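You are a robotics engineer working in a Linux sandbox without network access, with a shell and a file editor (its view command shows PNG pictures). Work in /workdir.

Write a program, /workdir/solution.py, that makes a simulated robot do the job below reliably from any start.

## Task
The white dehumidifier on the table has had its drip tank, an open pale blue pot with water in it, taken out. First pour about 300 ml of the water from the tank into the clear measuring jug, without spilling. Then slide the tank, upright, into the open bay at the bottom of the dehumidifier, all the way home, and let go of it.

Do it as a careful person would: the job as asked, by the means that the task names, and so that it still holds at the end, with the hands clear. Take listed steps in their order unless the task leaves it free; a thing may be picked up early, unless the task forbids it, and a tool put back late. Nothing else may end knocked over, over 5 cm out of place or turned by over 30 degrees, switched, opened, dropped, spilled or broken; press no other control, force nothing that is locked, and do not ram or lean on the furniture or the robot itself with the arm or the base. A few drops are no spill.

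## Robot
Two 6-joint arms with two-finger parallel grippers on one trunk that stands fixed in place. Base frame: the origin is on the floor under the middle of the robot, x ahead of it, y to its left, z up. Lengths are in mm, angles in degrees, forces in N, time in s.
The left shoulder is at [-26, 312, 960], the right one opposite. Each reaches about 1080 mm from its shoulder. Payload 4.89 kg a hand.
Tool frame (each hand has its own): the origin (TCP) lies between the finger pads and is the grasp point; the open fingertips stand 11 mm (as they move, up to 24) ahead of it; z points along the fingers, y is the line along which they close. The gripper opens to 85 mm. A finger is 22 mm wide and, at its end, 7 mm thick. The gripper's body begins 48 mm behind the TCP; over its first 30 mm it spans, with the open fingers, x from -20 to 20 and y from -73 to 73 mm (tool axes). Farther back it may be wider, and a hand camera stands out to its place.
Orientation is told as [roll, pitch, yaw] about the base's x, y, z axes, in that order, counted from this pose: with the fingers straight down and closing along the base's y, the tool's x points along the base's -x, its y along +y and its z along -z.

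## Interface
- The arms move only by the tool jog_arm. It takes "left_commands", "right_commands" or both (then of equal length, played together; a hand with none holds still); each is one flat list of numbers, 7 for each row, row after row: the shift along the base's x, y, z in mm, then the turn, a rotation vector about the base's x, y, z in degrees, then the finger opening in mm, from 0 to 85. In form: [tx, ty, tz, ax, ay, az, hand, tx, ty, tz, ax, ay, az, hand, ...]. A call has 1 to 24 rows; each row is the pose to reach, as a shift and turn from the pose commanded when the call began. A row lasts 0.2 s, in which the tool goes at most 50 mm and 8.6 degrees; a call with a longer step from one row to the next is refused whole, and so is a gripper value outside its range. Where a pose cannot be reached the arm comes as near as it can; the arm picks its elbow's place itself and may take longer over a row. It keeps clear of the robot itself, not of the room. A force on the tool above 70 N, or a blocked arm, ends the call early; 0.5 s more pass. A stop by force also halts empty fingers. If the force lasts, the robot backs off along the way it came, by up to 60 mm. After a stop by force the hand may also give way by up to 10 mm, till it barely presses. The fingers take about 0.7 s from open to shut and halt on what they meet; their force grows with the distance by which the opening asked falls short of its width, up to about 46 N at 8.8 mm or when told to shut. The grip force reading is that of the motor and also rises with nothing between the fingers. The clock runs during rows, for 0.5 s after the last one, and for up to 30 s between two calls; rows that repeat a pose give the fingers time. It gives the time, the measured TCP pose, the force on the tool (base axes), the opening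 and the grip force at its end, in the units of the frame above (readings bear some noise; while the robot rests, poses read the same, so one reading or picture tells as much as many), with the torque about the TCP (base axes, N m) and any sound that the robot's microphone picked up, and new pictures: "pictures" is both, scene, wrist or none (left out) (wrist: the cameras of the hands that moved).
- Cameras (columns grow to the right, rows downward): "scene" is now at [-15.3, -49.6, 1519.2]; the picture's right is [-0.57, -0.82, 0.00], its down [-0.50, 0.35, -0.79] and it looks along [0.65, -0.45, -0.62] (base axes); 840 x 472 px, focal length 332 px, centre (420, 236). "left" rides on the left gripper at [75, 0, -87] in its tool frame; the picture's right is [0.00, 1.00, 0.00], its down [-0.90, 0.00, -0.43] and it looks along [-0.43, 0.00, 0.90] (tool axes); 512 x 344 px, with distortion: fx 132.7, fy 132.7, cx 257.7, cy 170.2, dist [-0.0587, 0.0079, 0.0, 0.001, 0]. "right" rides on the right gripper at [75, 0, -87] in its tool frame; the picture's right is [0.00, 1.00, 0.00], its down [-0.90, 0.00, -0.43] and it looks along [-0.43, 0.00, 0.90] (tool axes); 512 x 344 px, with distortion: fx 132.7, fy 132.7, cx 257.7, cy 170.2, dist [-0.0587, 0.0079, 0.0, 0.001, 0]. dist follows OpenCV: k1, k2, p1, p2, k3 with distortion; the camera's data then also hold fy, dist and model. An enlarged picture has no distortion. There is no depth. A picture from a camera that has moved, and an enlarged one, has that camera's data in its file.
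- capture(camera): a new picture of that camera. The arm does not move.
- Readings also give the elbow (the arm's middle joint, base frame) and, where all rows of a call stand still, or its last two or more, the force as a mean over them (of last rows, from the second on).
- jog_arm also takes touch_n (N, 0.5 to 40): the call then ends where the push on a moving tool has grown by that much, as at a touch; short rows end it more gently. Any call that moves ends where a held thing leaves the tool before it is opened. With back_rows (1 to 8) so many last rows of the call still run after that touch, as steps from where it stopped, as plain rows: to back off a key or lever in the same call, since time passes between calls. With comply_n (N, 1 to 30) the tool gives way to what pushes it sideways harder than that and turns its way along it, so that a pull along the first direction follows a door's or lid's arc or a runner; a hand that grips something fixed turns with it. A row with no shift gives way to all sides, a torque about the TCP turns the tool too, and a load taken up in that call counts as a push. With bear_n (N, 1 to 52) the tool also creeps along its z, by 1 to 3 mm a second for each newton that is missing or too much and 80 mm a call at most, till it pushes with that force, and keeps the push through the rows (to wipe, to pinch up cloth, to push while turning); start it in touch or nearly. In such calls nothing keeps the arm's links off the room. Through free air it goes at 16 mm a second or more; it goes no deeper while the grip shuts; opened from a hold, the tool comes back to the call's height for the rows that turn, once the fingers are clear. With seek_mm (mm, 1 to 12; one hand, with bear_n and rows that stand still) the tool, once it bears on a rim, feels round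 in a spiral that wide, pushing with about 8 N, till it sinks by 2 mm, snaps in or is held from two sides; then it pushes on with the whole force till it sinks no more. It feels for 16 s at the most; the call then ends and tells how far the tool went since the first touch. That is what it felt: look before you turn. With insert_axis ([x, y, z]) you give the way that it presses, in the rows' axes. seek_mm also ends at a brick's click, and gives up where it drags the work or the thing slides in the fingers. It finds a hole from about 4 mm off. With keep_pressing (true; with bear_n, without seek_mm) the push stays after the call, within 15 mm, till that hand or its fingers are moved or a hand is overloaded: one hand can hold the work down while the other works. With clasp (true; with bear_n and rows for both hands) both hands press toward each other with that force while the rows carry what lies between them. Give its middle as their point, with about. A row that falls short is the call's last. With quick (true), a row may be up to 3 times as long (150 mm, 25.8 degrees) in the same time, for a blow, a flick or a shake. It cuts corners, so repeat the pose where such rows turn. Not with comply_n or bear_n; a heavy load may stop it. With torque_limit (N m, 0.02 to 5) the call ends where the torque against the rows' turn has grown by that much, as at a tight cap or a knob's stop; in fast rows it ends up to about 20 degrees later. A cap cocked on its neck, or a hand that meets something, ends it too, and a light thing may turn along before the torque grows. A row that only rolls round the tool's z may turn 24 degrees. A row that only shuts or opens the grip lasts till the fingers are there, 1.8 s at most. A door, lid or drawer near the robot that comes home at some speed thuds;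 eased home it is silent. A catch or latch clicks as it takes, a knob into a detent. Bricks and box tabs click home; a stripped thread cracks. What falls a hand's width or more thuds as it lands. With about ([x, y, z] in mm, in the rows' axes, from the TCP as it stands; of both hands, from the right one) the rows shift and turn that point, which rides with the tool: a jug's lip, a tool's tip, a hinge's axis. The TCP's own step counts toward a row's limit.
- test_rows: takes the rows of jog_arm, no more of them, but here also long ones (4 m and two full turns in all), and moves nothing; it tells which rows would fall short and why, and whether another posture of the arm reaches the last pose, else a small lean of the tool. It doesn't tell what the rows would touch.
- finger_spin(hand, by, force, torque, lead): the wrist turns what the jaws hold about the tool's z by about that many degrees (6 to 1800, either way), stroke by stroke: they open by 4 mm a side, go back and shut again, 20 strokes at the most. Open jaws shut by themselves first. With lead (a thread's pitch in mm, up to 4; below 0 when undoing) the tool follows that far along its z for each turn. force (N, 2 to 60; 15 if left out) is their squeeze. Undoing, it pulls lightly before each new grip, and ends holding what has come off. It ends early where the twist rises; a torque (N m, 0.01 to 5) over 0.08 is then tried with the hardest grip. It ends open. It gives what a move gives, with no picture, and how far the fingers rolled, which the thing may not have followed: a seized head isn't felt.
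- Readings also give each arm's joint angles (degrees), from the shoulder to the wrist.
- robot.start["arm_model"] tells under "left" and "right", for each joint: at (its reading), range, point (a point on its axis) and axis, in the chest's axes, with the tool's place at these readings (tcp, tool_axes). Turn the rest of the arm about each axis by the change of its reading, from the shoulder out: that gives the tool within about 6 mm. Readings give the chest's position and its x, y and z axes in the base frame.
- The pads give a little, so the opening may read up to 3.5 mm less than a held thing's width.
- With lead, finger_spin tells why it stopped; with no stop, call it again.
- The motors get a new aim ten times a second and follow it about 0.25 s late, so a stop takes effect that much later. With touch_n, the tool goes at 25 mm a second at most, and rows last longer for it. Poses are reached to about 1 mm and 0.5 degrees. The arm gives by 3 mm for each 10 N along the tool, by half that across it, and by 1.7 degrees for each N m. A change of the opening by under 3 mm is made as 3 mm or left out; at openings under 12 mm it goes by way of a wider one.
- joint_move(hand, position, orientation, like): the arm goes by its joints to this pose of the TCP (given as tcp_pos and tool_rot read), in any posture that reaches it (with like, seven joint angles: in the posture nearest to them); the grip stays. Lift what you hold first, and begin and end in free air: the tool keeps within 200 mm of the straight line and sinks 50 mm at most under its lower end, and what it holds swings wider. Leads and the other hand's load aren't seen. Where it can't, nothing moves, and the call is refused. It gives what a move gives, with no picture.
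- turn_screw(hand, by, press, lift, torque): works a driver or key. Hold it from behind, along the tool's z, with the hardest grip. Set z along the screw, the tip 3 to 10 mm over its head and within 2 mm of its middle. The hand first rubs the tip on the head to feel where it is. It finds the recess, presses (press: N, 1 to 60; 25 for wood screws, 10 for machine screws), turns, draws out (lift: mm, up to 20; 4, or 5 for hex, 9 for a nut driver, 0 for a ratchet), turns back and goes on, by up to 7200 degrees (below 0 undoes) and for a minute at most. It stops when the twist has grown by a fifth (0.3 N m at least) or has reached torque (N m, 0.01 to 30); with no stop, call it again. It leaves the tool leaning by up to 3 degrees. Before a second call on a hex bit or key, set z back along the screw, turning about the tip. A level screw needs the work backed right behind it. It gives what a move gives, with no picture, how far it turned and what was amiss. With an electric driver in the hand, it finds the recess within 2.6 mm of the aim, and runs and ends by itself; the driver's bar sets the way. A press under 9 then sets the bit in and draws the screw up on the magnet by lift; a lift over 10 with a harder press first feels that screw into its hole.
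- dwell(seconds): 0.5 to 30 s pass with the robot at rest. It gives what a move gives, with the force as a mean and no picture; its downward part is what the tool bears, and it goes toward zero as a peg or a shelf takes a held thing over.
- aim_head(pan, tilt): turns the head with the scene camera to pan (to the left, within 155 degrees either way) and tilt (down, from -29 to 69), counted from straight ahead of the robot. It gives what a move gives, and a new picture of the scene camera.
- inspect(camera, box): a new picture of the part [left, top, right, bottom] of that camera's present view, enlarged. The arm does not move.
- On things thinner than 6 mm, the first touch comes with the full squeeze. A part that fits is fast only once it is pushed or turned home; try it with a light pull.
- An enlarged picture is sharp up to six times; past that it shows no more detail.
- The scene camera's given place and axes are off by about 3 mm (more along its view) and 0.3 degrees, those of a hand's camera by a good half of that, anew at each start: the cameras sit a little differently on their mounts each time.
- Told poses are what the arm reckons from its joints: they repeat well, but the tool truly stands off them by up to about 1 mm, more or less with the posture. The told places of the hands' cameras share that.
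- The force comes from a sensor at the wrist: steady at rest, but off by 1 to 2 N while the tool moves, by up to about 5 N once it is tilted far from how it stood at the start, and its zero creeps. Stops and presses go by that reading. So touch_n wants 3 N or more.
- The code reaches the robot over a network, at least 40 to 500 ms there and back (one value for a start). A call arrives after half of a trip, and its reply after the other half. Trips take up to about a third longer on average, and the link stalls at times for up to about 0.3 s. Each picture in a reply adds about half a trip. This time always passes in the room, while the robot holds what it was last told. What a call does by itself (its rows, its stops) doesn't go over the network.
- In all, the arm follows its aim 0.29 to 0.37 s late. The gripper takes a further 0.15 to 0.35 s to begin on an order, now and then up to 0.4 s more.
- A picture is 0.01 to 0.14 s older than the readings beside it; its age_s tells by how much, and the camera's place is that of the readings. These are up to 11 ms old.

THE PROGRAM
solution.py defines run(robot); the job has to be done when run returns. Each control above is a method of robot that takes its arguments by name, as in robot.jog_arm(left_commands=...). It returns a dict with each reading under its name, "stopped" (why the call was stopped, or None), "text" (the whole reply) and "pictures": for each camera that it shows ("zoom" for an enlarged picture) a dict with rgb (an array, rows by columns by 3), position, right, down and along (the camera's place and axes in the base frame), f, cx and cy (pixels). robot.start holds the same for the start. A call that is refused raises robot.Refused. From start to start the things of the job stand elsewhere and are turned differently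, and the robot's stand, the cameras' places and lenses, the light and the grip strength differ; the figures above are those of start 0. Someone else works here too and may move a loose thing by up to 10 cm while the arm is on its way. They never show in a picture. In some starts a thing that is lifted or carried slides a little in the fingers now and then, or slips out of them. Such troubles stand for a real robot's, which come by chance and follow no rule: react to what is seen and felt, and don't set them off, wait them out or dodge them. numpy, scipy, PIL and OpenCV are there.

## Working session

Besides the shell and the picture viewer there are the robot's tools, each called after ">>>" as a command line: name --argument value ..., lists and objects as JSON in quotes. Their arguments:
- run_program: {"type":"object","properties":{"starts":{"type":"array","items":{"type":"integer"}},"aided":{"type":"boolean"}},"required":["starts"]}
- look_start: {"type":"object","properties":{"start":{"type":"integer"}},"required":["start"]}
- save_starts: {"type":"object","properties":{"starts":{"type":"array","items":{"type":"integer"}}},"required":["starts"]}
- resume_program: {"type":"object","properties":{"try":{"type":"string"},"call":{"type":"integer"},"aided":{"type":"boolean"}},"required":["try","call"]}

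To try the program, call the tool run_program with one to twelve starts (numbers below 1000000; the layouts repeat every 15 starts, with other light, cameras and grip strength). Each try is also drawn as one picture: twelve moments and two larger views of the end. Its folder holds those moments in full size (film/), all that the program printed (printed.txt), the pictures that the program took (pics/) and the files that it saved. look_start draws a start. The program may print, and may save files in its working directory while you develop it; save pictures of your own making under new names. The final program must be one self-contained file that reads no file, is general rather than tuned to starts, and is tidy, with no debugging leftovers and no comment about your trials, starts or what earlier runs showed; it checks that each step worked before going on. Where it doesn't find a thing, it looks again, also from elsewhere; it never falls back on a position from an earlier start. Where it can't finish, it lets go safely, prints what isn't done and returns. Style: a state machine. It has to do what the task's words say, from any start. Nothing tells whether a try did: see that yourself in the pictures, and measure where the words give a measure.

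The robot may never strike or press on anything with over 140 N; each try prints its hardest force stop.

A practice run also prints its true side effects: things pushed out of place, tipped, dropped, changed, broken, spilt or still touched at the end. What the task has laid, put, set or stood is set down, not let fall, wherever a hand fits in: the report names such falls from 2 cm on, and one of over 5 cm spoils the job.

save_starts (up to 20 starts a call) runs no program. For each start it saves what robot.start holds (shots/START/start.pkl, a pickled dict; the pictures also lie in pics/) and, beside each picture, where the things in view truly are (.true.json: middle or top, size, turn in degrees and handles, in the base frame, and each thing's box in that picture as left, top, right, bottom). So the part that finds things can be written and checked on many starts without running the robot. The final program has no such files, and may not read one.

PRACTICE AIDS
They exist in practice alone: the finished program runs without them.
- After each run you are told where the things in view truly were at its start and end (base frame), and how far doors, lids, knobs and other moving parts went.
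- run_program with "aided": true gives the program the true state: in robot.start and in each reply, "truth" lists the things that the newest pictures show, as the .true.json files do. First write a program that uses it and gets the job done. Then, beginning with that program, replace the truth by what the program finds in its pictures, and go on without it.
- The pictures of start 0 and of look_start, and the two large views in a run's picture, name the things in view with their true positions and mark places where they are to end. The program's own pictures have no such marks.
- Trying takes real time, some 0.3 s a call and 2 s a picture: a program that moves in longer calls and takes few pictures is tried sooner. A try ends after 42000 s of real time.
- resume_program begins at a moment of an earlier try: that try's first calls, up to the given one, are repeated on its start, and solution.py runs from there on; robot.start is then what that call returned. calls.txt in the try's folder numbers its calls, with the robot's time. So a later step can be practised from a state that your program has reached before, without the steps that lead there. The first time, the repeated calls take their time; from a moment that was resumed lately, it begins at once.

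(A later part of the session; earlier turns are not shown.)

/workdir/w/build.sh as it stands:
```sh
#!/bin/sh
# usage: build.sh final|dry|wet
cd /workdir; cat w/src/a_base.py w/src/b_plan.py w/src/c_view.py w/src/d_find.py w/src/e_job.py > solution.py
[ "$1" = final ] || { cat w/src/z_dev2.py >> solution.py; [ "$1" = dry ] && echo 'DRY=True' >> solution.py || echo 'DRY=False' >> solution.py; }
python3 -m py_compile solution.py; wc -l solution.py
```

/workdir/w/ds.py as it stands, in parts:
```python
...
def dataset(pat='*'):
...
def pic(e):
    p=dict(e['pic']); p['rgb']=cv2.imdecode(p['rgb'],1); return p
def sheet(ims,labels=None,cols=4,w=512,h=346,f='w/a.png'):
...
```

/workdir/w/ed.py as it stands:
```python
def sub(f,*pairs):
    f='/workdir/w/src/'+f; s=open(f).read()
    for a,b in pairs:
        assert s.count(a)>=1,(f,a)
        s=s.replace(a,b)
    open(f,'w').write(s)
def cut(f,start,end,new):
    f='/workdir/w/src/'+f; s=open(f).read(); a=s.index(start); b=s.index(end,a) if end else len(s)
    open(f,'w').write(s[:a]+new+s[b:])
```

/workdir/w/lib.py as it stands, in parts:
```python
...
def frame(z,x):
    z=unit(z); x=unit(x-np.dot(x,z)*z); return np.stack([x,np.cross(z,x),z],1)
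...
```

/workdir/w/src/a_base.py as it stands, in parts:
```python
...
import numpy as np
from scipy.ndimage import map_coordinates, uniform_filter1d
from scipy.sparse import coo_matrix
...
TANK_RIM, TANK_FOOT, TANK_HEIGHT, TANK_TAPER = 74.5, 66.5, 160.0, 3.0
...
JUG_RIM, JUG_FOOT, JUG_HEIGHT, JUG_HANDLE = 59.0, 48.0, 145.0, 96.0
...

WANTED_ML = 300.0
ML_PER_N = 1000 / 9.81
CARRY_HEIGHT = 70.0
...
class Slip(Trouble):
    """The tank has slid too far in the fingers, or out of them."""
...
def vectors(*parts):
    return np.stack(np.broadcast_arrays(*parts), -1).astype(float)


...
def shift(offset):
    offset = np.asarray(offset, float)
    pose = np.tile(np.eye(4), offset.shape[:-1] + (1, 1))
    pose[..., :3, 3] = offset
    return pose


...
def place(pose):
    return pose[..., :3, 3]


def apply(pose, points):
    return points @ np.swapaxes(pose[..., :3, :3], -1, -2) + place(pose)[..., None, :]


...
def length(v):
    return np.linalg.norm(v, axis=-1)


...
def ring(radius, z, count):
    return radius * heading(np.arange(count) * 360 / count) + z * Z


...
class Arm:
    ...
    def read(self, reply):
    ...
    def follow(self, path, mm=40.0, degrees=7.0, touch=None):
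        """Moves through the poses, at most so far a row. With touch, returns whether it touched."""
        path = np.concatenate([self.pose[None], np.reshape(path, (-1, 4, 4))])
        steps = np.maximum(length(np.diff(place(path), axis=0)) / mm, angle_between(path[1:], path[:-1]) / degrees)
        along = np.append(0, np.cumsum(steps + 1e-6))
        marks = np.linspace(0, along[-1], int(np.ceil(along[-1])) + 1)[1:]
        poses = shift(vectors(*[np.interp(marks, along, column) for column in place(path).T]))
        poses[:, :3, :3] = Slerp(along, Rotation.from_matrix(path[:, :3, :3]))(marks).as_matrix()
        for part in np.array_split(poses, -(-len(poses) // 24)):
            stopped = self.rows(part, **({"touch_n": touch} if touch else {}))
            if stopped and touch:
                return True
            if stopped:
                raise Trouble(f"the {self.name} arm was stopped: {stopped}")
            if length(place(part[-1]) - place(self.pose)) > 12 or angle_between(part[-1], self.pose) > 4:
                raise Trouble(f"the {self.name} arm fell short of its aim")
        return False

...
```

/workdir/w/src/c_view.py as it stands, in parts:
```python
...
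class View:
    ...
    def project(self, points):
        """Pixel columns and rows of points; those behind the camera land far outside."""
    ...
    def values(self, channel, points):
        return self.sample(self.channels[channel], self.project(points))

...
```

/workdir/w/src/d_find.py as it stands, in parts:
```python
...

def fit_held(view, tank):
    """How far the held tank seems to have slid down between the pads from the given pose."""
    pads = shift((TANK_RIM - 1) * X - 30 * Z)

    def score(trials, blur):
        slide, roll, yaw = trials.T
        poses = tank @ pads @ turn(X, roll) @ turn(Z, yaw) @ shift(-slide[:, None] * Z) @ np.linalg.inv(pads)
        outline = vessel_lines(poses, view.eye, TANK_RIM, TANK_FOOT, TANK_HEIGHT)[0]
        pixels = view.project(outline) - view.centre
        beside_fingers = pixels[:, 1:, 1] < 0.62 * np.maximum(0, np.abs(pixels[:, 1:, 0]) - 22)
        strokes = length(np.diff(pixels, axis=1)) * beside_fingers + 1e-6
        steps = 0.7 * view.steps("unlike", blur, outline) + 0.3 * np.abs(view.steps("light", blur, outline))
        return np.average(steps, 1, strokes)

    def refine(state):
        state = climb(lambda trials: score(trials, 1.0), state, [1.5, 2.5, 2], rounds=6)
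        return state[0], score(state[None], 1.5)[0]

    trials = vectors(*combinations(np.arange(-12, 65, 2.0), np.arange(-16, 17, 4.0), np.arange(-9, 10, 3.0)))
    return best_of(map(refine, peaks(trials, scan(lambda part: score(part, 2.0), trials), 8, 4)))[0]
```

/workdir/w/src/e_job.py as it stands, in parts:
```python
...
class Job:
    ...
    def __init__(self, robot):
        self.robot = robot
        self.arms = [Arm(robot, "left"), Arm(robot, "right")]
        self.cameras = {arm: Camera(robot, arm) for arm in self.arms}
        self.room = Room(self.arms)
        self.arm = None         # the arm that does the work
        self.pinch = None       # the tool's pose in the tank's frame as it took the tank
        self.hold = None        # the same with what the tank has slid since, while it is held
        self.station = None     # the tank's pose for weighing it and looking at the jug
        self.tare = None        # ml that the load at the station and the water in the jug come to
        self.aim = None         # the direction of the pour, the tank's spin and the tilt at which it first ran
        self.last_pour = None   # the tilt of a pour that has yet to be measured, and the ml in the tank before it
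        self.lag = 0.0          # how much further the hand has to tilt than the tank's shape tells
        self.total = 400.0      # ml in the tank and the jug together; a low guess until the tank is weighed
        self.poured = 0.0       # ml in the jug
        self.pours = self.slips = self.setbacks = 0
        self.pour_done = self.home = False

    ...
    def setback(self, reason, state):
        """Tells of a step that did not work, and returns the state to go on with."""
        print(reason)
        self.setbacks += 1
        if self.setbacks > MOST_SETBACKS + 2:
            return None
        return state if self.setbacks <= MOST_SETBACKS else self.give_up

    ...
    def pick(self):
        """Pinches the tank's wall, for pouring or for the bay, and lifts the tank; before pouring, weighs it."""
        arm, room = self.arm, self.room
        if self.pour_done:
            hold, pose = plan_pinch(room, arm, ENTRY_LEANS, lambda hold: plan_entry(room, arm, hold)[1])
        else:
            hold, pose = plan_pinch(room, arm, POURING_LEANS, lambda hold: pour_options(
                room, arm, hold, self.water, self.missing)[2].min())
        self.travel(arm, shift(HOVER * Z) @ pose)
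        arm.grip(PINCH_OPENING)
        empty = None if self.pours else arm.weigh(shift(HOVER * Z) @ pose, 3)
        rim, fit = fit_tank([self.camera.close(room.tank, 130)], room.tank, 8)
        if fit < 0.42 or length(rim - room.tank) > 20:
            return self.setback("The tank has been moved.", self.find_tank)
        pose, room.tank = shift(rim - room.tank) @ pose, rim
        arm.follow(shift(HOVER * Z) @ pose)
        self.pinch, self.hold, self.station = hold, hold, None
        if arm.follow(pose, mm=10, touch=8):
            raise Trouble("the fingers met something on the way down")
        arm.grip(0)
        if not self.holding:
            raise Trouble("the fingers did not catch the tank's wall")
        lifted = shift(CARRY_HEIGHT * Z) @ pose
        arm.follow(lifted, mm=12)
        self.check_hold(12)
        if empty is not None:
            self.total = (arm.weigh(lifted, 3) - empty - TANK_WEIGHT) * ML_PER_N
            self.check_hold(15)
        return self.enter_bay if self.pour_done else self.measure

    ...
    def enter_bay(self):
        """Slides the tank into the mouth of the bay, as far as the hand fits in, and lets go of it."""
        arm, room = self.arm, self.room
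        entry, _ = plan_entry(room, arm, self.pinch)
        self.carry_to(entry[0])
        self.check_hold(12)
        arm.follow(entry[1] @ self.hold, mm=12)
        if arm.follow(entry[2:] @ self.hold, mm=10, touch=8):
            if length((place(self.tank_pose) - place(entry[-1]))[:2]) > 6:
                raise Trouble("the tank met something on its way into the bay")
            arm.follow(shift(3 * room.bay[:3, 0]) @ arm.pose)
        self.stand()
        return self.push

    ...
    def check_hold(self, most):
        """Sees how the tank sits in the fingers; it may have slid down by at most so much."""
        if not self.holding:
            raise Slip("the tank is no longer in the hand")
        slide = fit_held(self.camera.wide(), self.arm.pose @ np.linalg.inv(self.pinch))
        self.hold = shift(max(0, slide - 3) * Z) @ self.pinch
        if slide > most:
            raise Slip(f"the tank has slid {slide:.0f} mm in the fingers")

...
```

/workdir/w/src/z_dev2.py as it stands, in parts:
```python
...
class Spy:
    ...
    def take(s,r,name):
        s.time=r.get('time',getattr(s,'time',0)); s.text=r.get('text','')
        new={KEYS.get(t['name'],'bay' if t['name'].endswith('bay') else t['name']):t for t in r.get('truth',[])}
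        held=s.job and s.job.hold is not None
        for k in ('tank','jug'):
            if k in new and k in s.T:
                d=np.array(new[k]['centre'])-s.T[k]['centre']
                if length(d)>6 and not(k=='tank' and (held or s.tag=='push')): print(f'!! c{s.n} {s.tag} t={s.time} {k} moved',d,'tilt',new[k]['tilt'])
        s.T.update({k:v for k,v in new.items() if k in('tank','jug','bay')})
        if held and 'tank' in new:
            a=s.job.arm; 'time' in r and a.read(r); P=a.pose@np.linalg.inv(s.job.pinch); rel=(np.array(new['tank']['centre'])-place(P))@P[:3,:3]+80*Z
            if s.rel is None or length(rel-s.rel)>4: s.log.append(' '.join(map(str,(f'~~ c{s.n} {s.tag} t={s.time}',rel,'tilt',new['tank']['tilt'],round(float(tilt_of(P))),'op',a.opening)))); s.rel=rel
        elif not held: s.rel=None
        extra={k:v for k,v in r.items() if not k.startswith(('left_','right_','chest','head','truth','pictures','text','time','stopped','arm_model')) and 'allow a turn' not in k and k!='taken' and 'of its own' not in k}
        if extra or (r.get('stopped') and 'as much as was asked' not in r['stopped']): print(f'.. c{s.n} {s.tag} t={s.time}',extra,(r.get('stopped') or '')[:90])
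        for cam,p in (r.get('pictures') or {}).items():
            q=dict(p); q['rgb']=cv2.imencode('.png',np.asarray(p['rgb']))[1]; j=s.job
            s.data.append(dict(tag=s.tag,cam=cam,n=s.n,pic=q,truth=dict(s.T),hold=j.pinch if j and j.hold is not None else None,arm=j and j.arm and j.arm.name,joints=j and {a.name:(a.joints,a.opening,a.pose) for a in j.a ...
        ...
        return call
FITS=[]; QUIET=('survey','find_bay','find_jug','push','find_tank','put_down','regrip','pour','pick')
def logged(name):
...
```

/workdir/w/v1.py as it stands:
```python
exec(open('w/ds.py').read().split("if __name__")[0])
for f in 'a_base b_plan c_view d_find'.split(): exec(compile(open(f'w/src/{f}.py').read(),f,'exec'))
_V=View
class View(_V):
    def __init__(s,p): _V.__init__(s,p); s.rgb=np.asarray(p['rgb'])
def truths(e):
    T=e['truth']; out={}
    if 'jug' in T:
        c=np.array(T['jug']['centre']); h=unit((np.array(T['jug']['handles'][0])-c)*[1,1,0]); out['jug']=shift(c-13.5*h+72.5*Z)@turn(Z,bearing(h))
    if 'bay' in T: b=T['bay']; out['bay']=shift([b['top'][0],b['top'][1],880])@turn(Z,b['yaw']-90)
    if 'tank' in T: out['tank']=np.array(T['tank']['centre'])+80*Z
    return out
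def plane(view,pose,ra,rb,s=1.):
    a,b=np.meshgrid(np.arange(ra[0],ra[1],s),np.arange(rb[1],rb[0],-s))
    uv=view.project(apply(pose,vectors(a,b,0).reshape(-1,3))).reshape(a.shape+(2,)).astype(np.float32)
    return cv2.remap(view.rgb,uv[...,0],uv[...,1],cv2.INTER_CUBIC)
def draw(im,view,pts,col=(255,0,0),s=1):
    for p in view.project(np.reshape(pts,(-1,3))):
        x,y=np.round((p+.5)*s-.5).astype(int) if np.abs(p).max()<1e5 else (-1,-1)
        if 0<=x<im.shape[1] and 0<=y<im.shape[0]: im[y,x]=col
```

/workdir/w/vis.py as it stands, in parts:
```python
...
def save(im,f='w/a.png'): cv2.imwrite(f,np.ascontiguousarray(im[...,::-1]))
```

View /workdir/w/a.png

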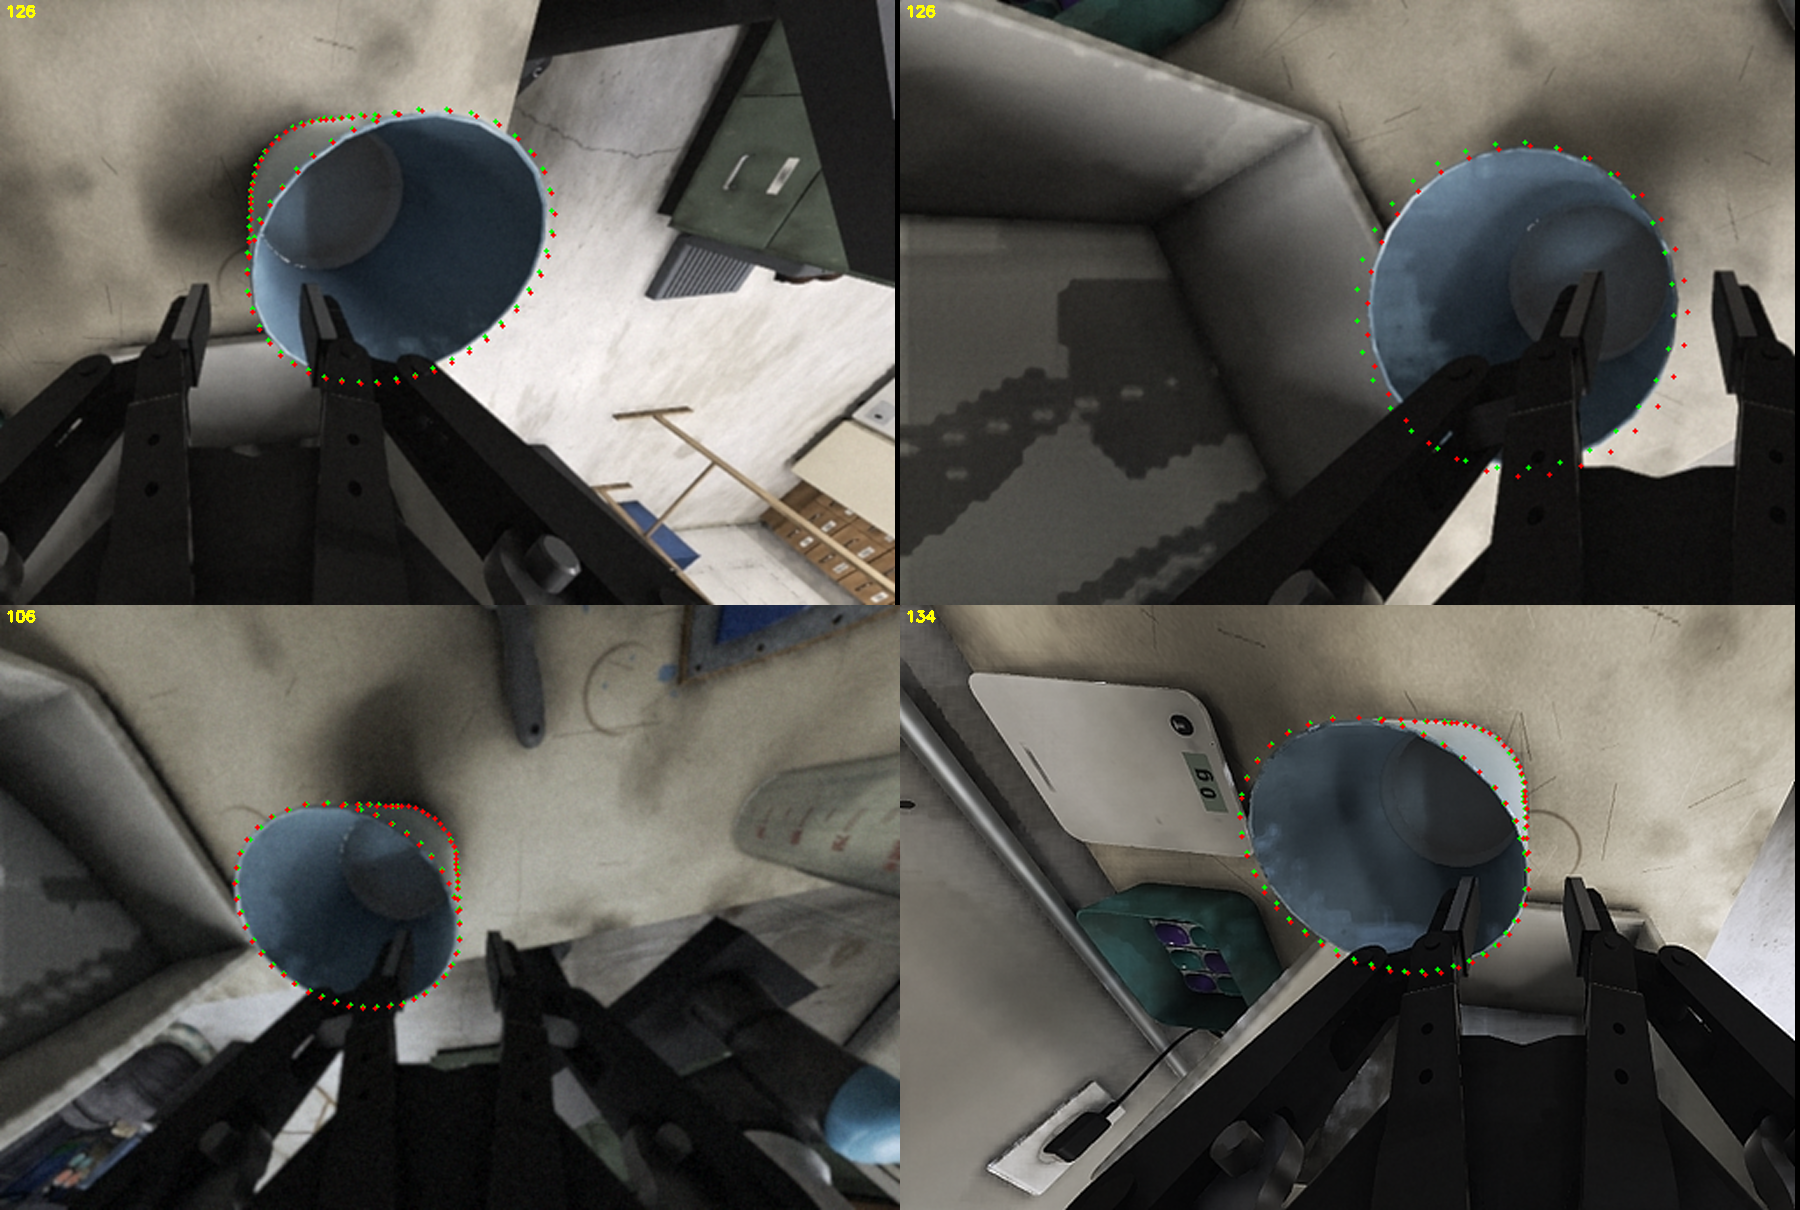

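```bash
cd /workdir; cat > w/t.py <<'EOF'
exec(open('w/ed.py').read())
sub('a_base.py',('''            if stopped and touch:
''','''            if stopped and "left the tool" in stopped:
                raise Slip("the tank has slipped out of the fingers")
            if stopped and touch:
'''))
sub('d_find.py',('np.arange(-12, 65, 2.0)','np.arange(-12, 81, 2.0)'))
sub('e_job.py',('''room.tank, 130)], room.tank, 8)
        if fit < 0.42 or length(rim - room.tank) > 20:
            return self.setback("The tank has been moved.", self.find_tank)
''','''room.tank, 130)], room.tank, 8, 5)
        if fit < 0.45 or length(rim - room.tank) > 20:
            return self.setback("The tank has been moved.", self.find_tank)
        self.seems_lower, rim[2] = room.tank[2] - rim[2], room.tank[2]
'''),
('''        self.station = None     #''','''        self.seems_lower = 0.0  # by how much the hand's camera sees the tank lower than it is
        self.station = None     #'''),
('''np.linalg.inv(self.pinch))
        self.hold = shift(max(0, slide - 3) * Z)''','''np.linalg.inv(self.pinch)) - self.seems_lower
        self.hold = shift(max(0, slide - 2) * Z)'''),
('if arm.follow(entry[2:] @ self.hold, mm=10, touch=8):','if arm.follow(entry[2:4] @ self.hold, mm=10, touch=8) or arm.follow(entry[4] @ self.hold, mm=1.6, touch=6):'),
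('place(entry[-1]))[:2]) > 6','place(entry[4]))[:2]) > 8'))
sub('z_dev2.py',("and k!='taken'","and k not in('taken','stops so far')"),("'regrip','pour','pick')","'regrip','pick')+(('pour',) if 0 else ())"))
EOF
python3 w/t.py; sh w/build.sh wet; python3 w/fake2.py 1 3
```

```text
1337 solution.py
1 3 t367 held196 cpu29 jug293 lean-0 aside0 measure: the tank has slid 29 mm in the fingers lean-0 lean28 OK 
```

>>> run_program --starts '[135,124,126,146,148,127]' --aided true

```text
start 135: the program ran to its end; ended at 485 s after 190 calls; force stops 0; side effects: none; picture: runs/023_start135/film.png
truly, at the start (base frame, mm): dehumidifier tank middle [977.0, -317.0, 960.0], turned -38.0 degrees; measuring jug middle [490.0, -458.0, 952.0], turned 89.0 degrees; dehumidifier bay top [1071.0, -130.0, 910.0], turned -45.0 degrees
truly, at the end (base frame, mm): dehumidifier tank middle [1081.0, -119.0, 990.0], turned -34.0 degrees; measuring jug middle [490.0, -458.0, 952.0], turned 89.0 degrees; dehumidifier dial middle [1067.0, -262.0, 1245.0], turned to 0.0 degrees (shut 0.0, open 120.0); dehumidifier fan middle [958.0, -145.0, 1270.0], turned to -0.0 degrees (shut 0.0, open 360.0); dehumidifier middle [1096.0, -106.0, 1130.0], turned -45.0 degrees; lint roller middle [778.0, -551.0, 906.0], turned -45.0 degrees
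truly, parts that move: dehumidifier fan turns from 0 (shut) to 360 (open) degrees: -0 at the start, -0 to -0 on the way, -0 at the end; dehumidifier dial turns from 0 (shut) to 120 (open) degrees: 0 at the start, 0 to 0 on the way, 0 at the end; laundry scale tare button slides from 0 (shut) to 2 (open) mm: -0 at the start, -0 to -0 on the way, -0 at the end; stain spray trigger turns from 0 (shut) to 20 (open) degrees: -0 at the start, -0 to -0 on the way, -0 at the end; iron heat dial turns from 0 (shut) to 270 (open) degrees: 0 at the start, 0 to 0 on the way, 0 at the end
c41 t79 measure sj.43/.43 fh11.17 w472 p0 lag0.0
c53 t125 pour fh12.57 fh12.52 tilt73.6
c62 t143 measure sj.48/.48 fw172.49/.57 wd187. fh11.15 w299 p172 lag2.2
c74 t188 pour fh15.56 fh16.88 tilt77.6
c83 t206 measure sj.47/.47 fw281.97/.55 wd271. fh19.22 w190 p282 lag1.5
measure: the tank has slid 18 mm in the fingers
c108 t258 measure sj.44/.44 fw281.91/.55 wd282. fh2.65 w190 p282 lag1.5
c119 t301 pour fh7.33 fh7.54 tilt77.6
c128 t319 measure sj.43/.43 fw285.15/.55 wd299. fh7.62 w187 p285 lag2.4
c140 t360 pour fh10.48 fh14.25 tilt78.5
c148 t379 measure sj.41/.41 fw310.74/.53 wd292. w161 p311 lag1.4
c184 t468 enter_bay fh1.98 at [ 65.1  -1.4 190. ] err [-1.1  0.9  1.3]
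The jug holds about 311 ml.
The tank is home in the bay.

start 124: the program ran to its end; ended at 562 s after 247 calls; force stops 0; side effects: lint roller was pushed out of place; picture: runs/023_start124/film.png
truly, at the start (base frame, mm): dehumidifier tank middle [801.0, -499.0, 960.0], turned 172.0 degrees; measuring jug middle [260.0, -650.0, 952.0], turned -116.0 degrees; dehumidifier bay top [930.0, -272.0, 910.0], turned -45.0 degrees
truly, at the end (base frame, mm): dehumidifier tank middle [940.0, -262.0, 990.0], turned 65.0 degrees; measuring jug middle [260.0, -650.0, 952.0], turned -116.0 degrees; dehumidifier fan middle [817.0, -286.0, 1270.0], turned to -0.0 degrees (shut 0.0, open 360.0); dehumidifier dial middle [926.0, -403.0, 1245.0], turned to 0.0 degrees (shut 0.0, open 120.0); dehumidifier middle [955.0, -247.0, 1130.0], turned -45.0 degrees
truly, parts that move: dehumidifier fan turns from 0 (shut) to 360 (open) degrees: -0 at the start, -0 to -0 on the way, -0 at the end; dehumidifier dial turns from 0 (shut) to 120 (open) degrees: 0 at the start, 0 to 0 on the way, 0 at the end; laundry scale tare button slides from 0 (shut) to 2 (open) mm: -0 at the start, -0 to -0 on the way, -0 at the end
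c41 t79 measure sj.39/.39 fh70.66 w387 p0 lag0.0
measure: the tank has slid 70 mm in the fingers
.. c44 regrip t=88.6 {} stopped in row 16 (right hand): the held thing left the tool; the commanded pose is now th
regrip: the tank has slipped out of the fingers
.. c61 pick t=114.8 {} stopped in row 5 (right hand): the held thing left the tool; the commanded pose is now the
pick: weighing was cut short
.. c92 measure t=173.9 {} stopped in row 15 (right hand): the held thing left the tool; the commanded pose is now th
c92 t174 measure w411 p0 lag0.0
measure: the tank has slipped out of the fingers
c119 t226 measure sj.38/.38 fh1.13 w438 p0 lag0.0
c132 t274 pour fh3.25 fh4.01 tilt75.1
c141 t293 measure sj.33/.33 fw173.17/.47 wd147. fh14.21 w264 p173 lag2.2
c153 t338 pour fh12.48 fh17.52 tilt79.3
c162 t356 measure sj.33/.33 fw273.38/.41 wd255. fh25.3 w164 p273 lag2.0
measure: the tank has slid 24 mm in the fingers
c190 t410 measure sj.35/.35 fw272.38/.49 wd273. fh.66 w165 p272 lag2.0
c202 t455 pour fh.89 fh1.64 tilt79.8
c210 t475 measure sj.29/.29 fw297.6/.53 wd266. w140 p298 lag1.7
c241 t545 enter_bay fh-2.1 at [ 65.1  -1.4 190. ] err [0.9 0.  1.2]
The jug holds about 298 ml.
The tank is home in the bay.

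start 126: the program ran to its end; ended at 637 s after 226 calls; force stops 0; side effects: none; picture: runs/023_start126/film.png
truly, at the start (base frame, mm): dehumidifier tank middle [695.0, -377.0, 960.0], turned 8.0 degrees; measuring jug middle [297.0, -668.0, 952.0], turned 132.0 degrees; dehumidifier bay top [930.0, -272.0, 910.0], turned -45.0 degrees
truly, at the end (base frame, mm): dehumidifier tank middle [940.0, -261.0, 990.0], turned 127.0 degrees; measuring jug middle [297.0, -668.0, 952.0], turned 132.0 degrees; dehumidifier fan middle [817.0, -286.0, 1270.0], turned to -0.0 degrees (shut 0.0, open 360.0); dehumidifier dial middle [926.0, -403.0, 1245.0], turned to 0.0 degrees (shut 0.0, open 120.0); dehumidifier middle [955.0, -247.0, 1130.0], turned -45.0 degrees
truly, parts that move: dehumidifier fan turns from 0 (shut) to 360 (open) degrees: -0 at the start, -0 to -0 on the way, -0 at the end; dehumidifier dial turns from 0 (shut) to 120 (open) degrees: 0 at the start, 0 to 0 on the way, 0 at the end; laundry scale tare button slides from 0 (shut) to 2 (open) mm: -0 at the start, -0 to -0 on the way, -0 at the end; iron heat dial turns from 0 (shut) to 270 (open) degrees: 0 at the start, 0 to 0 on the way, 0 at the end
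c41 t88 measure sj.41/.41 fh11.28 w445 p0 lag0.0
c54 t139 pour fh13.89 fh14.19 tilt74.8
c63 t160 measure sj.49/.49 fw164.58/.62 wd157. fh17.73 w280 p165 lag2.6
c68 t180 pour fh38.54
pour: the tank has slid 33 mm in the fingers
c99 t257 measure sj.49/.49 fw164.92/.62 wd165. fh6.09 w280 p165 lag2.6
c111 t308 pour fh32.72 fh33.88 tilt79.2
c120 t330 measure sj.48/.48 fw266.53/.6 wd263. fh35.42 w178 p267 lag2.6
measure: the tank has slid 30 mm in the fingers
c145 t389 measure sj.48/.48 fw267.22/.57 wd267. fh5.38 w178 p267 lag2.6
c157 t438 pour fh5.68 fh6.21 tilt80.0
c166 t459 measure sj.47/.47 fw289.3/.6 wd286. fh12.44 w155 p289 lag2.7
c178 t506 pour fh30.82 fh36.78 tilt80.1
c186 t527 measure sj.45/.45 fw297.79/.6 wd324. w147 p298 lag2.7
c220 t619 enter_bay fh5.91 at [ 65.1   5.7 190. ] err [ 3.4 -5.8  0.8]
The jug holds about 298 ml.
The tank is home in the bay.

start 146: the program ran to its end; ended at 190 s after 81 calls; force stops 0; side effects: dehum tank is still touched; picture: runs/023_start146/film.png
truly, at the start (base frame, mm): dehumidifier tank middle [884.0, 510.0, 960.0], turned 14.0 degrees; measuring jug middle [721.0, 170.0, 952.0], turned 111.0 degrees; dehumidifier bay top [850.0, 865.0, 910.0], turned 0.0 degrees
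truly, at the end (base frame, mm): dehumidifier tank middle [626.0, -14.0, 1030.0], turned -4.0 degrees; measuring jug middle [721.0, 170.0, 952.0], turned 111.0 degrees
truly, parts that move: dehumidifier fan turns from 0 (shut) to 360 (open) degrees: -0 at the start, -0 to -0 on the way, -0 at the end; dehumidifier dial turns from 0 (shut) to 120 (open) degrees: 0 at the start, 0 to 0 on the way, 0 at the end; stain spray trigger turns from 0 (shut) to 20 (open) degrees: -0 at the start, -0 to -0 on the way, -0 at the end
c41 t86 measure sj.49/.49 fh7.01 w466 p0 lag0.0
c53 t138 pour fh25.55 fh35.85 tilt73.9
c53 t138 measure w241 p225 lag0.0
measure: found no free path for the tank
put_down: found no free path for the tank
put_down: found no free path for the tank
put_down: found no free path for the tank
put_down: found no free path for the tank
put_down: found no free path for the tank
put_down: found no free path for the tank
put_down: found no free path for the tank
put_down: found no free path for the tank
put_down: found no free path for the tank
put_down: found no free path for the tank
put_down: found no free path for the tank
put_down: found no free path for the tank
c79 t186 give_up
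give_up: found no free path for the tank
c81 t189 give_up
give_up: found no free path for the tank
The jug holds about 225 ml.
Not done: pouring 300 ml into the jug.
Not done: sliding the tank home.

start 148: the program ran to its end; ended at 352 s after 141 calls; force stops 0; side effects: none; picture: runs/023_start148/film.png
truly, at the start (base frame, mm): dehumidifier tank middle [383.0, -963.0, 960.0], turned 14.0 degrees; measuring jug middle [225.0, -704.0, 952.0], turned -77.0 degrees; dehumidifier bay top [615.0, -850.0, 910.0], turned -90.0 degrees; driver charger middle [-229.0, 3380.0, 936.0], turned 0.0 degrees
truly, at the end (base frame, mm): dehumidifier tank middle [630.0, -850.0, 990.0], turned -18.0 degrees; measuring jug middle [225.0, -704.0, 952.0], turned -77.0 degrees; driver charger middle [-229.0, 3380.0, 936.0], turned 0.0 degrees; dehumidifier fan middle [525.0, -780.0, 1270.0], turned to -0.0 degrees (shut 0.0, open 360.0); dehumidifier middle [650.0, -850.0, 1130.0], turned -90.0 degrees
truly, parts that move: dehumidifier fan turns from 0 (shut) to 360 (open) degrees: -0 at the start, -0 to -0 on the way, -0 at the end; dehumidifier dial turns from 0 (shut) to 120 (open) degrees: 0 at the start, 0 to 0 on the way, 0 at the end; stain spray trigger turns from 0 (shut) to 20 (open) degrees: -0 at the start, -0 to -0 on the way, -0 at the end
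c41 t75 measure sj.36/.36 fh1.96 w396 p0 lag0.0
c54 t123 pour fh2.49 fh2.78 tilt77.1
c63 t142 measure sj.34/.34 fw191.59/.52 wd227. fh1.65 w204 p192 lag1.6
c75 t186 pour fh1.44 fh2.34 tilt81.1
c84 t205 measure sj.35/.35 fw280.71/.51 wd302. fh1.66 w115 p281 lag1.1
c95 t246 pour fh2.07 fh2.74 tilt81.3
c103 t265 measure sj.35/.35 fw298.3/.5 wd292. w97 p298 lag0.9
c135 t335 enter_bay fh.39 at [ 69.   2. 190.] err [ 0.3 -0.2  0.4]
The jug holds about 298 ml.
The tank is home in the bay.

start 127: the program ran to its end; ended at 431 s after 185 calls; force stops 0; side effects: none; picture: runs/023_start127/film.png
truly, at the start (base frame, mm): dehumidifier tank middle [960.0, -390.0, 960.0], turned 160.0 degrees; measuring jug middle [444.0, -483.0, 952.0], turned 166.0 degrees; dehumidifier bay top [1071.0, -130.0, 910.0], turned -45.0 degrees
truly, at the end (base frame, mm): dehumidifier tank middle [1082.0, -120.0, 990.0], turned -168.0 degrees; measuring jug middle [444.0, -483.0, 952.0], turned 166.0 degrees; dehumidifier fan middle [958.0, -145.0, 1270.0], turned to -0.0 degrees (shut 0.0, open 360.0); dehumidifier dial middle [1067.0, -262.0, 1245.0], turned to 0.0 degrees (shut 0.0, open 120.0); dehumidifier middle [1096.0, -106.0, 1130.0], turned -45.0 degrees; lint roller middle [778.0, -551.0, 906.0], turned -45.0 degrees
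truly, parts that move: dehumidifier fan turns from 0 (shut) to 360 (open) degrees: -0 at the start, -0 to -0 on the way, -0 at the end; dehumidifier dial turns from 0 (shut) to 120 (open) degrees: 0 at the start, 0 to 0 on the way, 0 at the end; stain spray trigger turns from 0 (shut) to 20 (open) degrees: -0 at the start, -0 to -0 on the way, -0 at the end; laundry scale tare button slides from 0 (shut) to 2 (open) mm: -0 at the start, -0 to -0 on the way, -0 at the end; iron heat dial turns from 0 (shut) to 270 (open) degrees: 0 at the start, 0 to 0 on the way, 0 at the end
c41 t75 measure sj.4/.4 fh5.86 w503 p0 lag0.0
c53 t120 pour fh5.44 fh9.07 tilt72.3
c62 t138 measure sj.47/.47 fw185.77/.61 wd192. fh14.27 w317 p186 lag1.5
c74 t180 pour fh15.53 fh22.93 tilt75.7
c83 t198 measure sj.43/.43 fw269.68/.56 wd296. fh25.33 w234 p270 lag1.6
measure: the tank has slid 24 mm in the fingers
pick: the tank has slid 70 mm in the fingers
c122 t271 measure sj.46/.46 fw269.85/.58 wd270. fh3.12 w233 p270 lag1.6
c133 t312 pour fh7.97 fh11.59 tilt76.3
c141 t329 measure sj.44/.44 fw292.08/.57 wd287. w211 p292 lag1.7
c179 t415 enter_bay fh9.81 at [ 56.6  14.1 190. ] err [  7.8 -15.2  -1.5]
The jug holds about 292 ml.
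The tank is home in the bay.
```

```bash
cd /workdir; for d in runs/023_*; do mv $d/data.pkl data/023_${d##*start}.pkl; done; echo == 124; grep -v "^[0-9]" runs/023_start124/log.txt | grep -v "find_bay\|find_jug" | cut -c1-110 | head -32; grep -E "^(3[3-9]|4[0-5]|5[89]|6[01]|9[0-2]) " runs/023_start124/log.txt | sed 's/real=[0-9.]*//' | cut -c1-130;  for s in 146 126; do echo == $s; grep "^~~" runs/023_start$s/log.txt | cut -c1-100; done
```

```text
== 124
c7 t9 survey st. st.77 ft.72 sc.66 sc.67
c19 t30 find_tank pt.72 at [251.7  69.3 160. ] err [1.  0.4 1. ]
~~ c27 pick t=46.4 [-1.  -0.4 -1. ] tilt 0 0 op 40.4
c34 t58 pick ft.72 fh1.13 fh.74 w387 p0 lag0.0 lean-0
~~ c35 measure t=68.7 [  8.9  -5.9 -62.5] tilt 7 0 op 4.0
c41 t79 measure sj.39/.39 fh70.66 w387 p0 lag0.0
~~ c43 regrip t=82.7 [ 23.8  -4.5 -71.4] tilt 16 0 op 4.4
~~ c44 regrip t=88.6 [  66.9   -0.5 -139.6] tilt 0 0 op 0.0
c44 t89 regrip
c47 t92 regrip
c49 t94 find_tank pt.7 at [299.1  20.5 160. ] err [0.6 1.4 1. ]
~~ c57 pick t=109.5 [ 0.7 -0.5 -0.5] tilt 0 0 op 40.0
~~ c61 pick t=114.8 [  7.6  -2.7 -71. ] tilt 0 1 op 0.0
c61 t115 pick ft.73 fh.68 w387 p0 lag0.0 lean-0
c64 t118 put_down at [295.6  14.1 160. ] err [4.7 7.3 1. ]
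c76 t136 find_tank pt.73 at [295.6  14.1 160. ] err [1.5 1.1 1.6]
~~ c84 pick t=152.4 [ 0.1 -0.7 -1.3] tilt 0 0 op 40.0
c91 t164 pick ft.72 fh-0.12 fh.99 w411 p0 lag0.0 lean-0
~~ c92 measure t=173.9 [ -2.5   5.5 -71.7] tilt 0 0 op 0.0
c92 t174 measure w411 p0 lag0.0
c95 t177 regrip
c97 t180 find_tank pt.73 at [356.4  -0.  160. ] err [1.  0.6 1.6]
~~ c105 pick t=195.0 [-0.8 -0.1 -1.3] tilt 0 0 op 40.0
c112 t206 pick ft.74 fh.82 fh1.07 w438 p0 lag0.0 lean-0
c119 t226 measure sj.38/.38 fh1.13 w438 p0 lag0.0
~~ c120 pour t=234.7 [ 0.9 -3.1 -3.5] tilt 0 0 op 2.8
c132 t274 pour fh3.25 fh4.01 tilt75.1
~~ c133 measure t=280.2 [ 1.  -3.4 -8.1] tilt 1 0 op 2.8
~~ c134 measure t=283.7 [  1.   -3.4 -14.4] tilt 1 0 op 2.8
c141 t293 measure sj.33/.33 fw173.17/.47 wd147. fh14.21 w264 p173 lag2.2
c153 t338 pour fh12.48 fh17.52 tilt79.3
~~ c155 measure t=346.9 [ -0.2  -2.8 -24.4] tilt 2 0 op 2.8
33 pick jog_arm t=57.5  None [-0.2, 0.8, -5.8]
34 pick capture t=None  None None
35 measure jog_arm t=68.7  None [0.5, 0.3, -1.1]
36 measure jog_arm t=72.0  None [-0.5, 0.3, -3.4]
37 measure jog_arm t=74.3  None [0.2, 0.5, -3.3]
38 measure jog_arm t=76.6  None [-0.9, 0.3, -3.3]
39 measure jog_arm t=79.0  None [-1.1, 0.5, -2.2]
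40 measure inspect t=None  None None
41 measure capture t=None  None None
42 regrip dwell t=80.6  None [-1.3, 0.4, -2.2]
43 regrip jog_arm t=82.7  None [-0.4, 0.0, -5.6]
44 regrip jog_arm t=88.6  stopped in row 16 (right hand): the held thing lef [0.2, 0.4, 0.4]
45 regrip dwell t=89.7  None [0.2, 0.6, -0.2]
58 pick jog_arm t=111.3  None [0.2, -0.7, -0.1]
59 pick jog_arm t=113.2  None [-0.5, 0.4, -6.3]
60 pick capture t=None  None None
61 pick jog_arm t=114.8  stopped in row 5 (right hand): the held thing left [-0.6, -0.3, 0.3]
90 pick jog_arm t=163.5  None [-0.6, -0.3, -5.5]
91 pick capture t=None  None None
92 measure jog_arm t=173.9  stopped in row 15 (right hand): the held thing lef [-0.3, -0.4, -1.2]
== 146
~~ c27 pick t=56.3 [-2.2 -3.2 -5.6] tilt 0 0 op 40.5
~~ c42 pour t=95.2 [  1.3  -4.6 -17.7] tilt 1 0 op 2.9
~~ c43 pour t=100.6 [ -0.6  -4.3 -25.4] tilt 1 0 op 2.9
~~ c52 pour t=138.4 [ -1.3  -4.4 -34.4] tilt 1 0 op 2.9
== 126
~~ c27 pick t=53.9 [ 1.8 -0.8 -1.7] tilt 0 0 op 40.0
~~ c35 measure t=78.3 [ 0.4 -1.6 -7.8] tilt 0 1 op 4.8
~~ c43 pour t=101.3 [ 1.8 -4.9 -9.9] tilt 0 1 op 3.1
~~ c55 measure t=145.6 [  1.3  -3.1 -14.1] tilt 1 0 op 2.8
~~ c64 pour t=168.2 [  1.5  -3.6 -24.4] tilt 1 0 op 2.8
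~~ c66 pour t=176.1 [  0.7  -3.5 -31.7] tilt 29 29 op 2.8
~~ c67 pour t=180.1 [ -0.1  -2.8 -36.5] tilt 58 59 op 2.8
~~ c73 regrip t=198.7 [  0.3  -3.2 -44. ] tilt 2 0 op 2.8
~~ c88 pick t=230.8 [ 0.3 -0.5 -0.9] tilt 0 0 op 40.0
~~ c92 measure t=246.6 [ 1.4 -4.  -3.4] tilt 0 0 op 3.6
~~ c100 pour t=267.1 [  0.4  -3.2 -26.2] tilt 1 0 op 2.8
~~ c101 pour t=271.0 [  0.6  -4.1 -30.3] tilt 1 0 op 2.8
~~ c126 regrip t=350.3 [ -0.6  -2.5 -34.2] tilt 0 1 op 40.0
~~ c134 pick t=364.8 [-0.  -2.  -2.3] tilt 0 0 op 40.0
~~ c135 pick t=366.8 [ 0.4  3.2 -2. ] tilt 0 0 op 5.3
~~ c159 measure t=448.8 [ 0.6  5.4 -9.1] tilt 0 0 op 2.8
~~ c168 pour t=471.2 [  0.8   4.5 -14.7] tilt 1 0 op 2.8
~~ c169 pour t=475.6 [  1.1   4.1 -21.3] tilt 32 33 op 2.8
~~ c170 pour t=479.7 [  0.5   3.9 -28.6] tilt 64 64 op 2.8
~~ c177 pour t=506.2 [  0.4   3.9 -33.1] tilt 1 0 op 2.8
~~ c204 pick t=572.6 [ 0.3  1.5 -1.7] tilt 0 0 op 40.0
~~ c217 enter_bay t=610.6 [ 0.2  5.4 -2.7] tilt 1 0 op 16.0
```

```bash
cd /workdir; cp -r w/src keep/src_023; cat > w/m1.py <<'EOF'
exec(open('w/v1.py').read())
ims=[];L=[]
for k in sys.argv[1:]:
    d=dataset(k)[k]
    es=[e for e in d if e['tag'] in('find_jug','find_tank') and e['cam']!='zoom'][:3]
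    bay=es[-1]['room'][2]
    a,b=np.meshgrid(np.arange(50,1050,2.5),np.arange(400,-400,-2.5)); P=apply(bay,vectors(a,b,0))
    W=[]
    for e in es:
        v=View(pic(e)); uv=v.project(P).astype(np.float32)
        ims.append(cv2.remap(v.rgb,uv,None,cv2.INTER_LINEAR)); L.append(k+' '+e['tag'])
        W.append(cv2.remap(cv2.GaussianBlur(v.channels['warm'],(0,0),1),uv,None,cv2.INTER_LINEAR,borderValue=-1))
    ims.append(np.clip(128+400*W[0],0,255).astype(np.uint8)); L.append('')
sheet(ims,L,cols=4,w=400,h=320)
EOF
python3 w/m1.py 023_124 023_146 023_148 022_106
```

```text
(no output)
```

View /workdir/w/a.png

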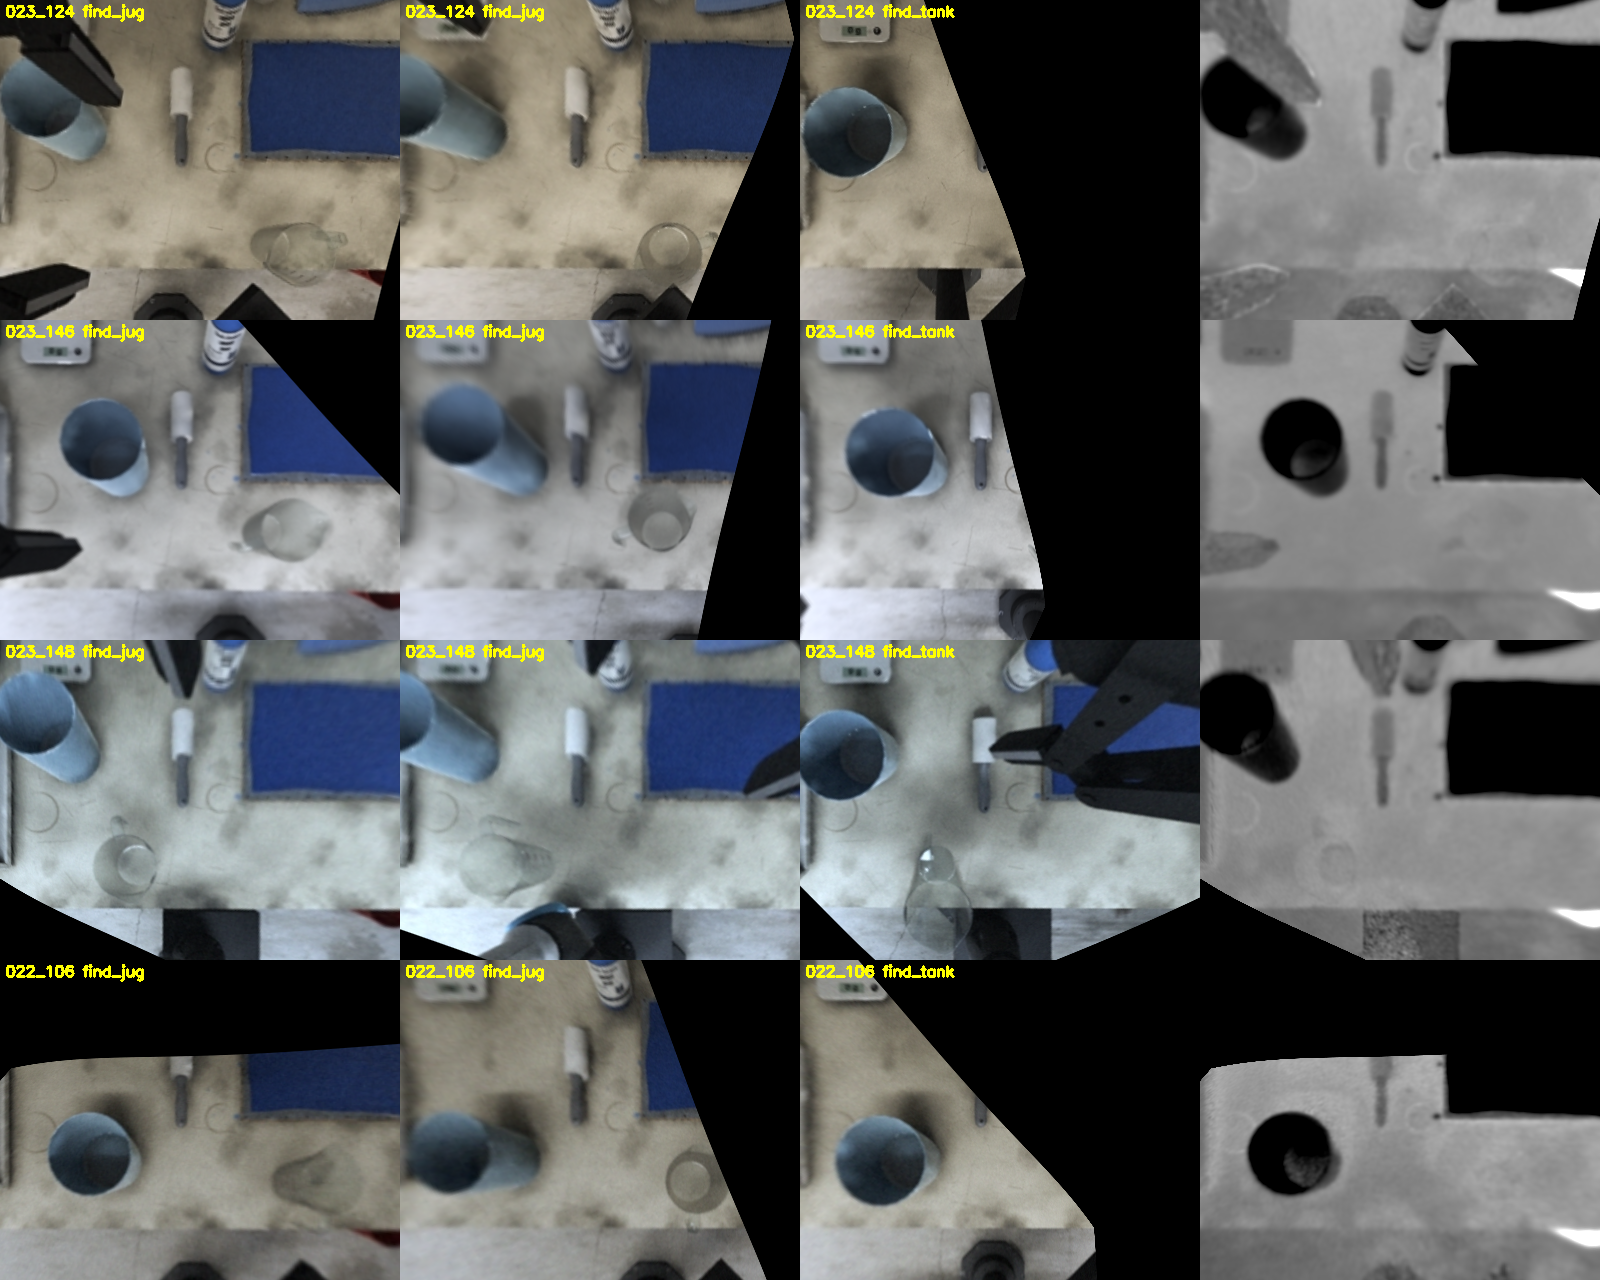

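```bash
cd /workdir; cat > w/t.py <<'EOF'
exec(open('w/ed.py').read())
sub('a_base.py',('import map_coordinates, uniform_filter1d','import distance_transform_edt, map_coordinates, median_filter, uniform_filter1d'),
('''WANTED_ML = 300.0
''','''# The map of the table before the bay, in the bay's frame.
MAP_STEP = 5.0
MAP_POINTS = vectors(*np.meshgrid(np.arange(90, 1200, MAP_STEP), np.arange(-450, 450, MAP_STEP), indexing="ij"), 0)

WANTED_ML = 300.0
'''))
sub('d_find.py',('''def fit_held''','''def map_table(views, bay, tank, jug):
    """For each point of the map, how far the bare table reaches round it. Its colour is that between tank and jug."""
    points = apply(bay, MAP_POINTS)
    between = np.linspace(tank - TANK_HEIGHT * Z, jug - JUG_HEIGHT * Z, 40)[10:, None] + ring(30, 0, 5)
    bare = length((points - tank)[..., :2]) < TANK_RIM + 15
    for view in views:
        warm, light = view.values("warm", points), view.values("light", points)
        tinge = median_filter(warm, 3) - np.median(view.values("warm", between))
        bare |= (tinge > -0.06) & (tinge < 0.2) & (light > np.median(view.values("light", between)) - 1)
    return MAP_STEP * distance_transform_edt(np.pad(median_filter(bare, 3)[1:-1, 1:-1], 1))


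def fit_held'''))
EOF
python3 w/t.py; cat > w/m2.py <<'EOF'
exec(open('w/v1.py').read())
ims=[];L=[]
for k,d in dataset('02[23]*').items():
    es=[e for e in d if e['tag'] in('find_jug','find_tank') and e['cam']!='zoom'][:3]
    tank,jug,bay=es[-1]['room']
    M=map_table([View(pic(e)) for e in es],bay,tank,jug).T[::-1]
    im=np.dstack([np.clip(M*2+60*(M>0),0,255).astype(np.uint8)]*3); im[M>75]=(0,200,0)
    ims.append(im); L.append(k)
    if k=='023_146': np.save('w/map.npy',M[::-1].T)
sheet(ims,L,cols=4,w=400,h=325)
EOF
python3 w/m2.py
```

```text
Traceback (most recent call last):
  File "/workdir/w/m2.py", line 1, in <module>
    exec(open('w/v1.py').read())
    ~~~~^^^^^^^^^^^^^^^^^^^^^^^^
  File "<string>", line 2, in <module>
  File "a_base", line 44, in <module>
NameError: name 'vectors' is not defined
```

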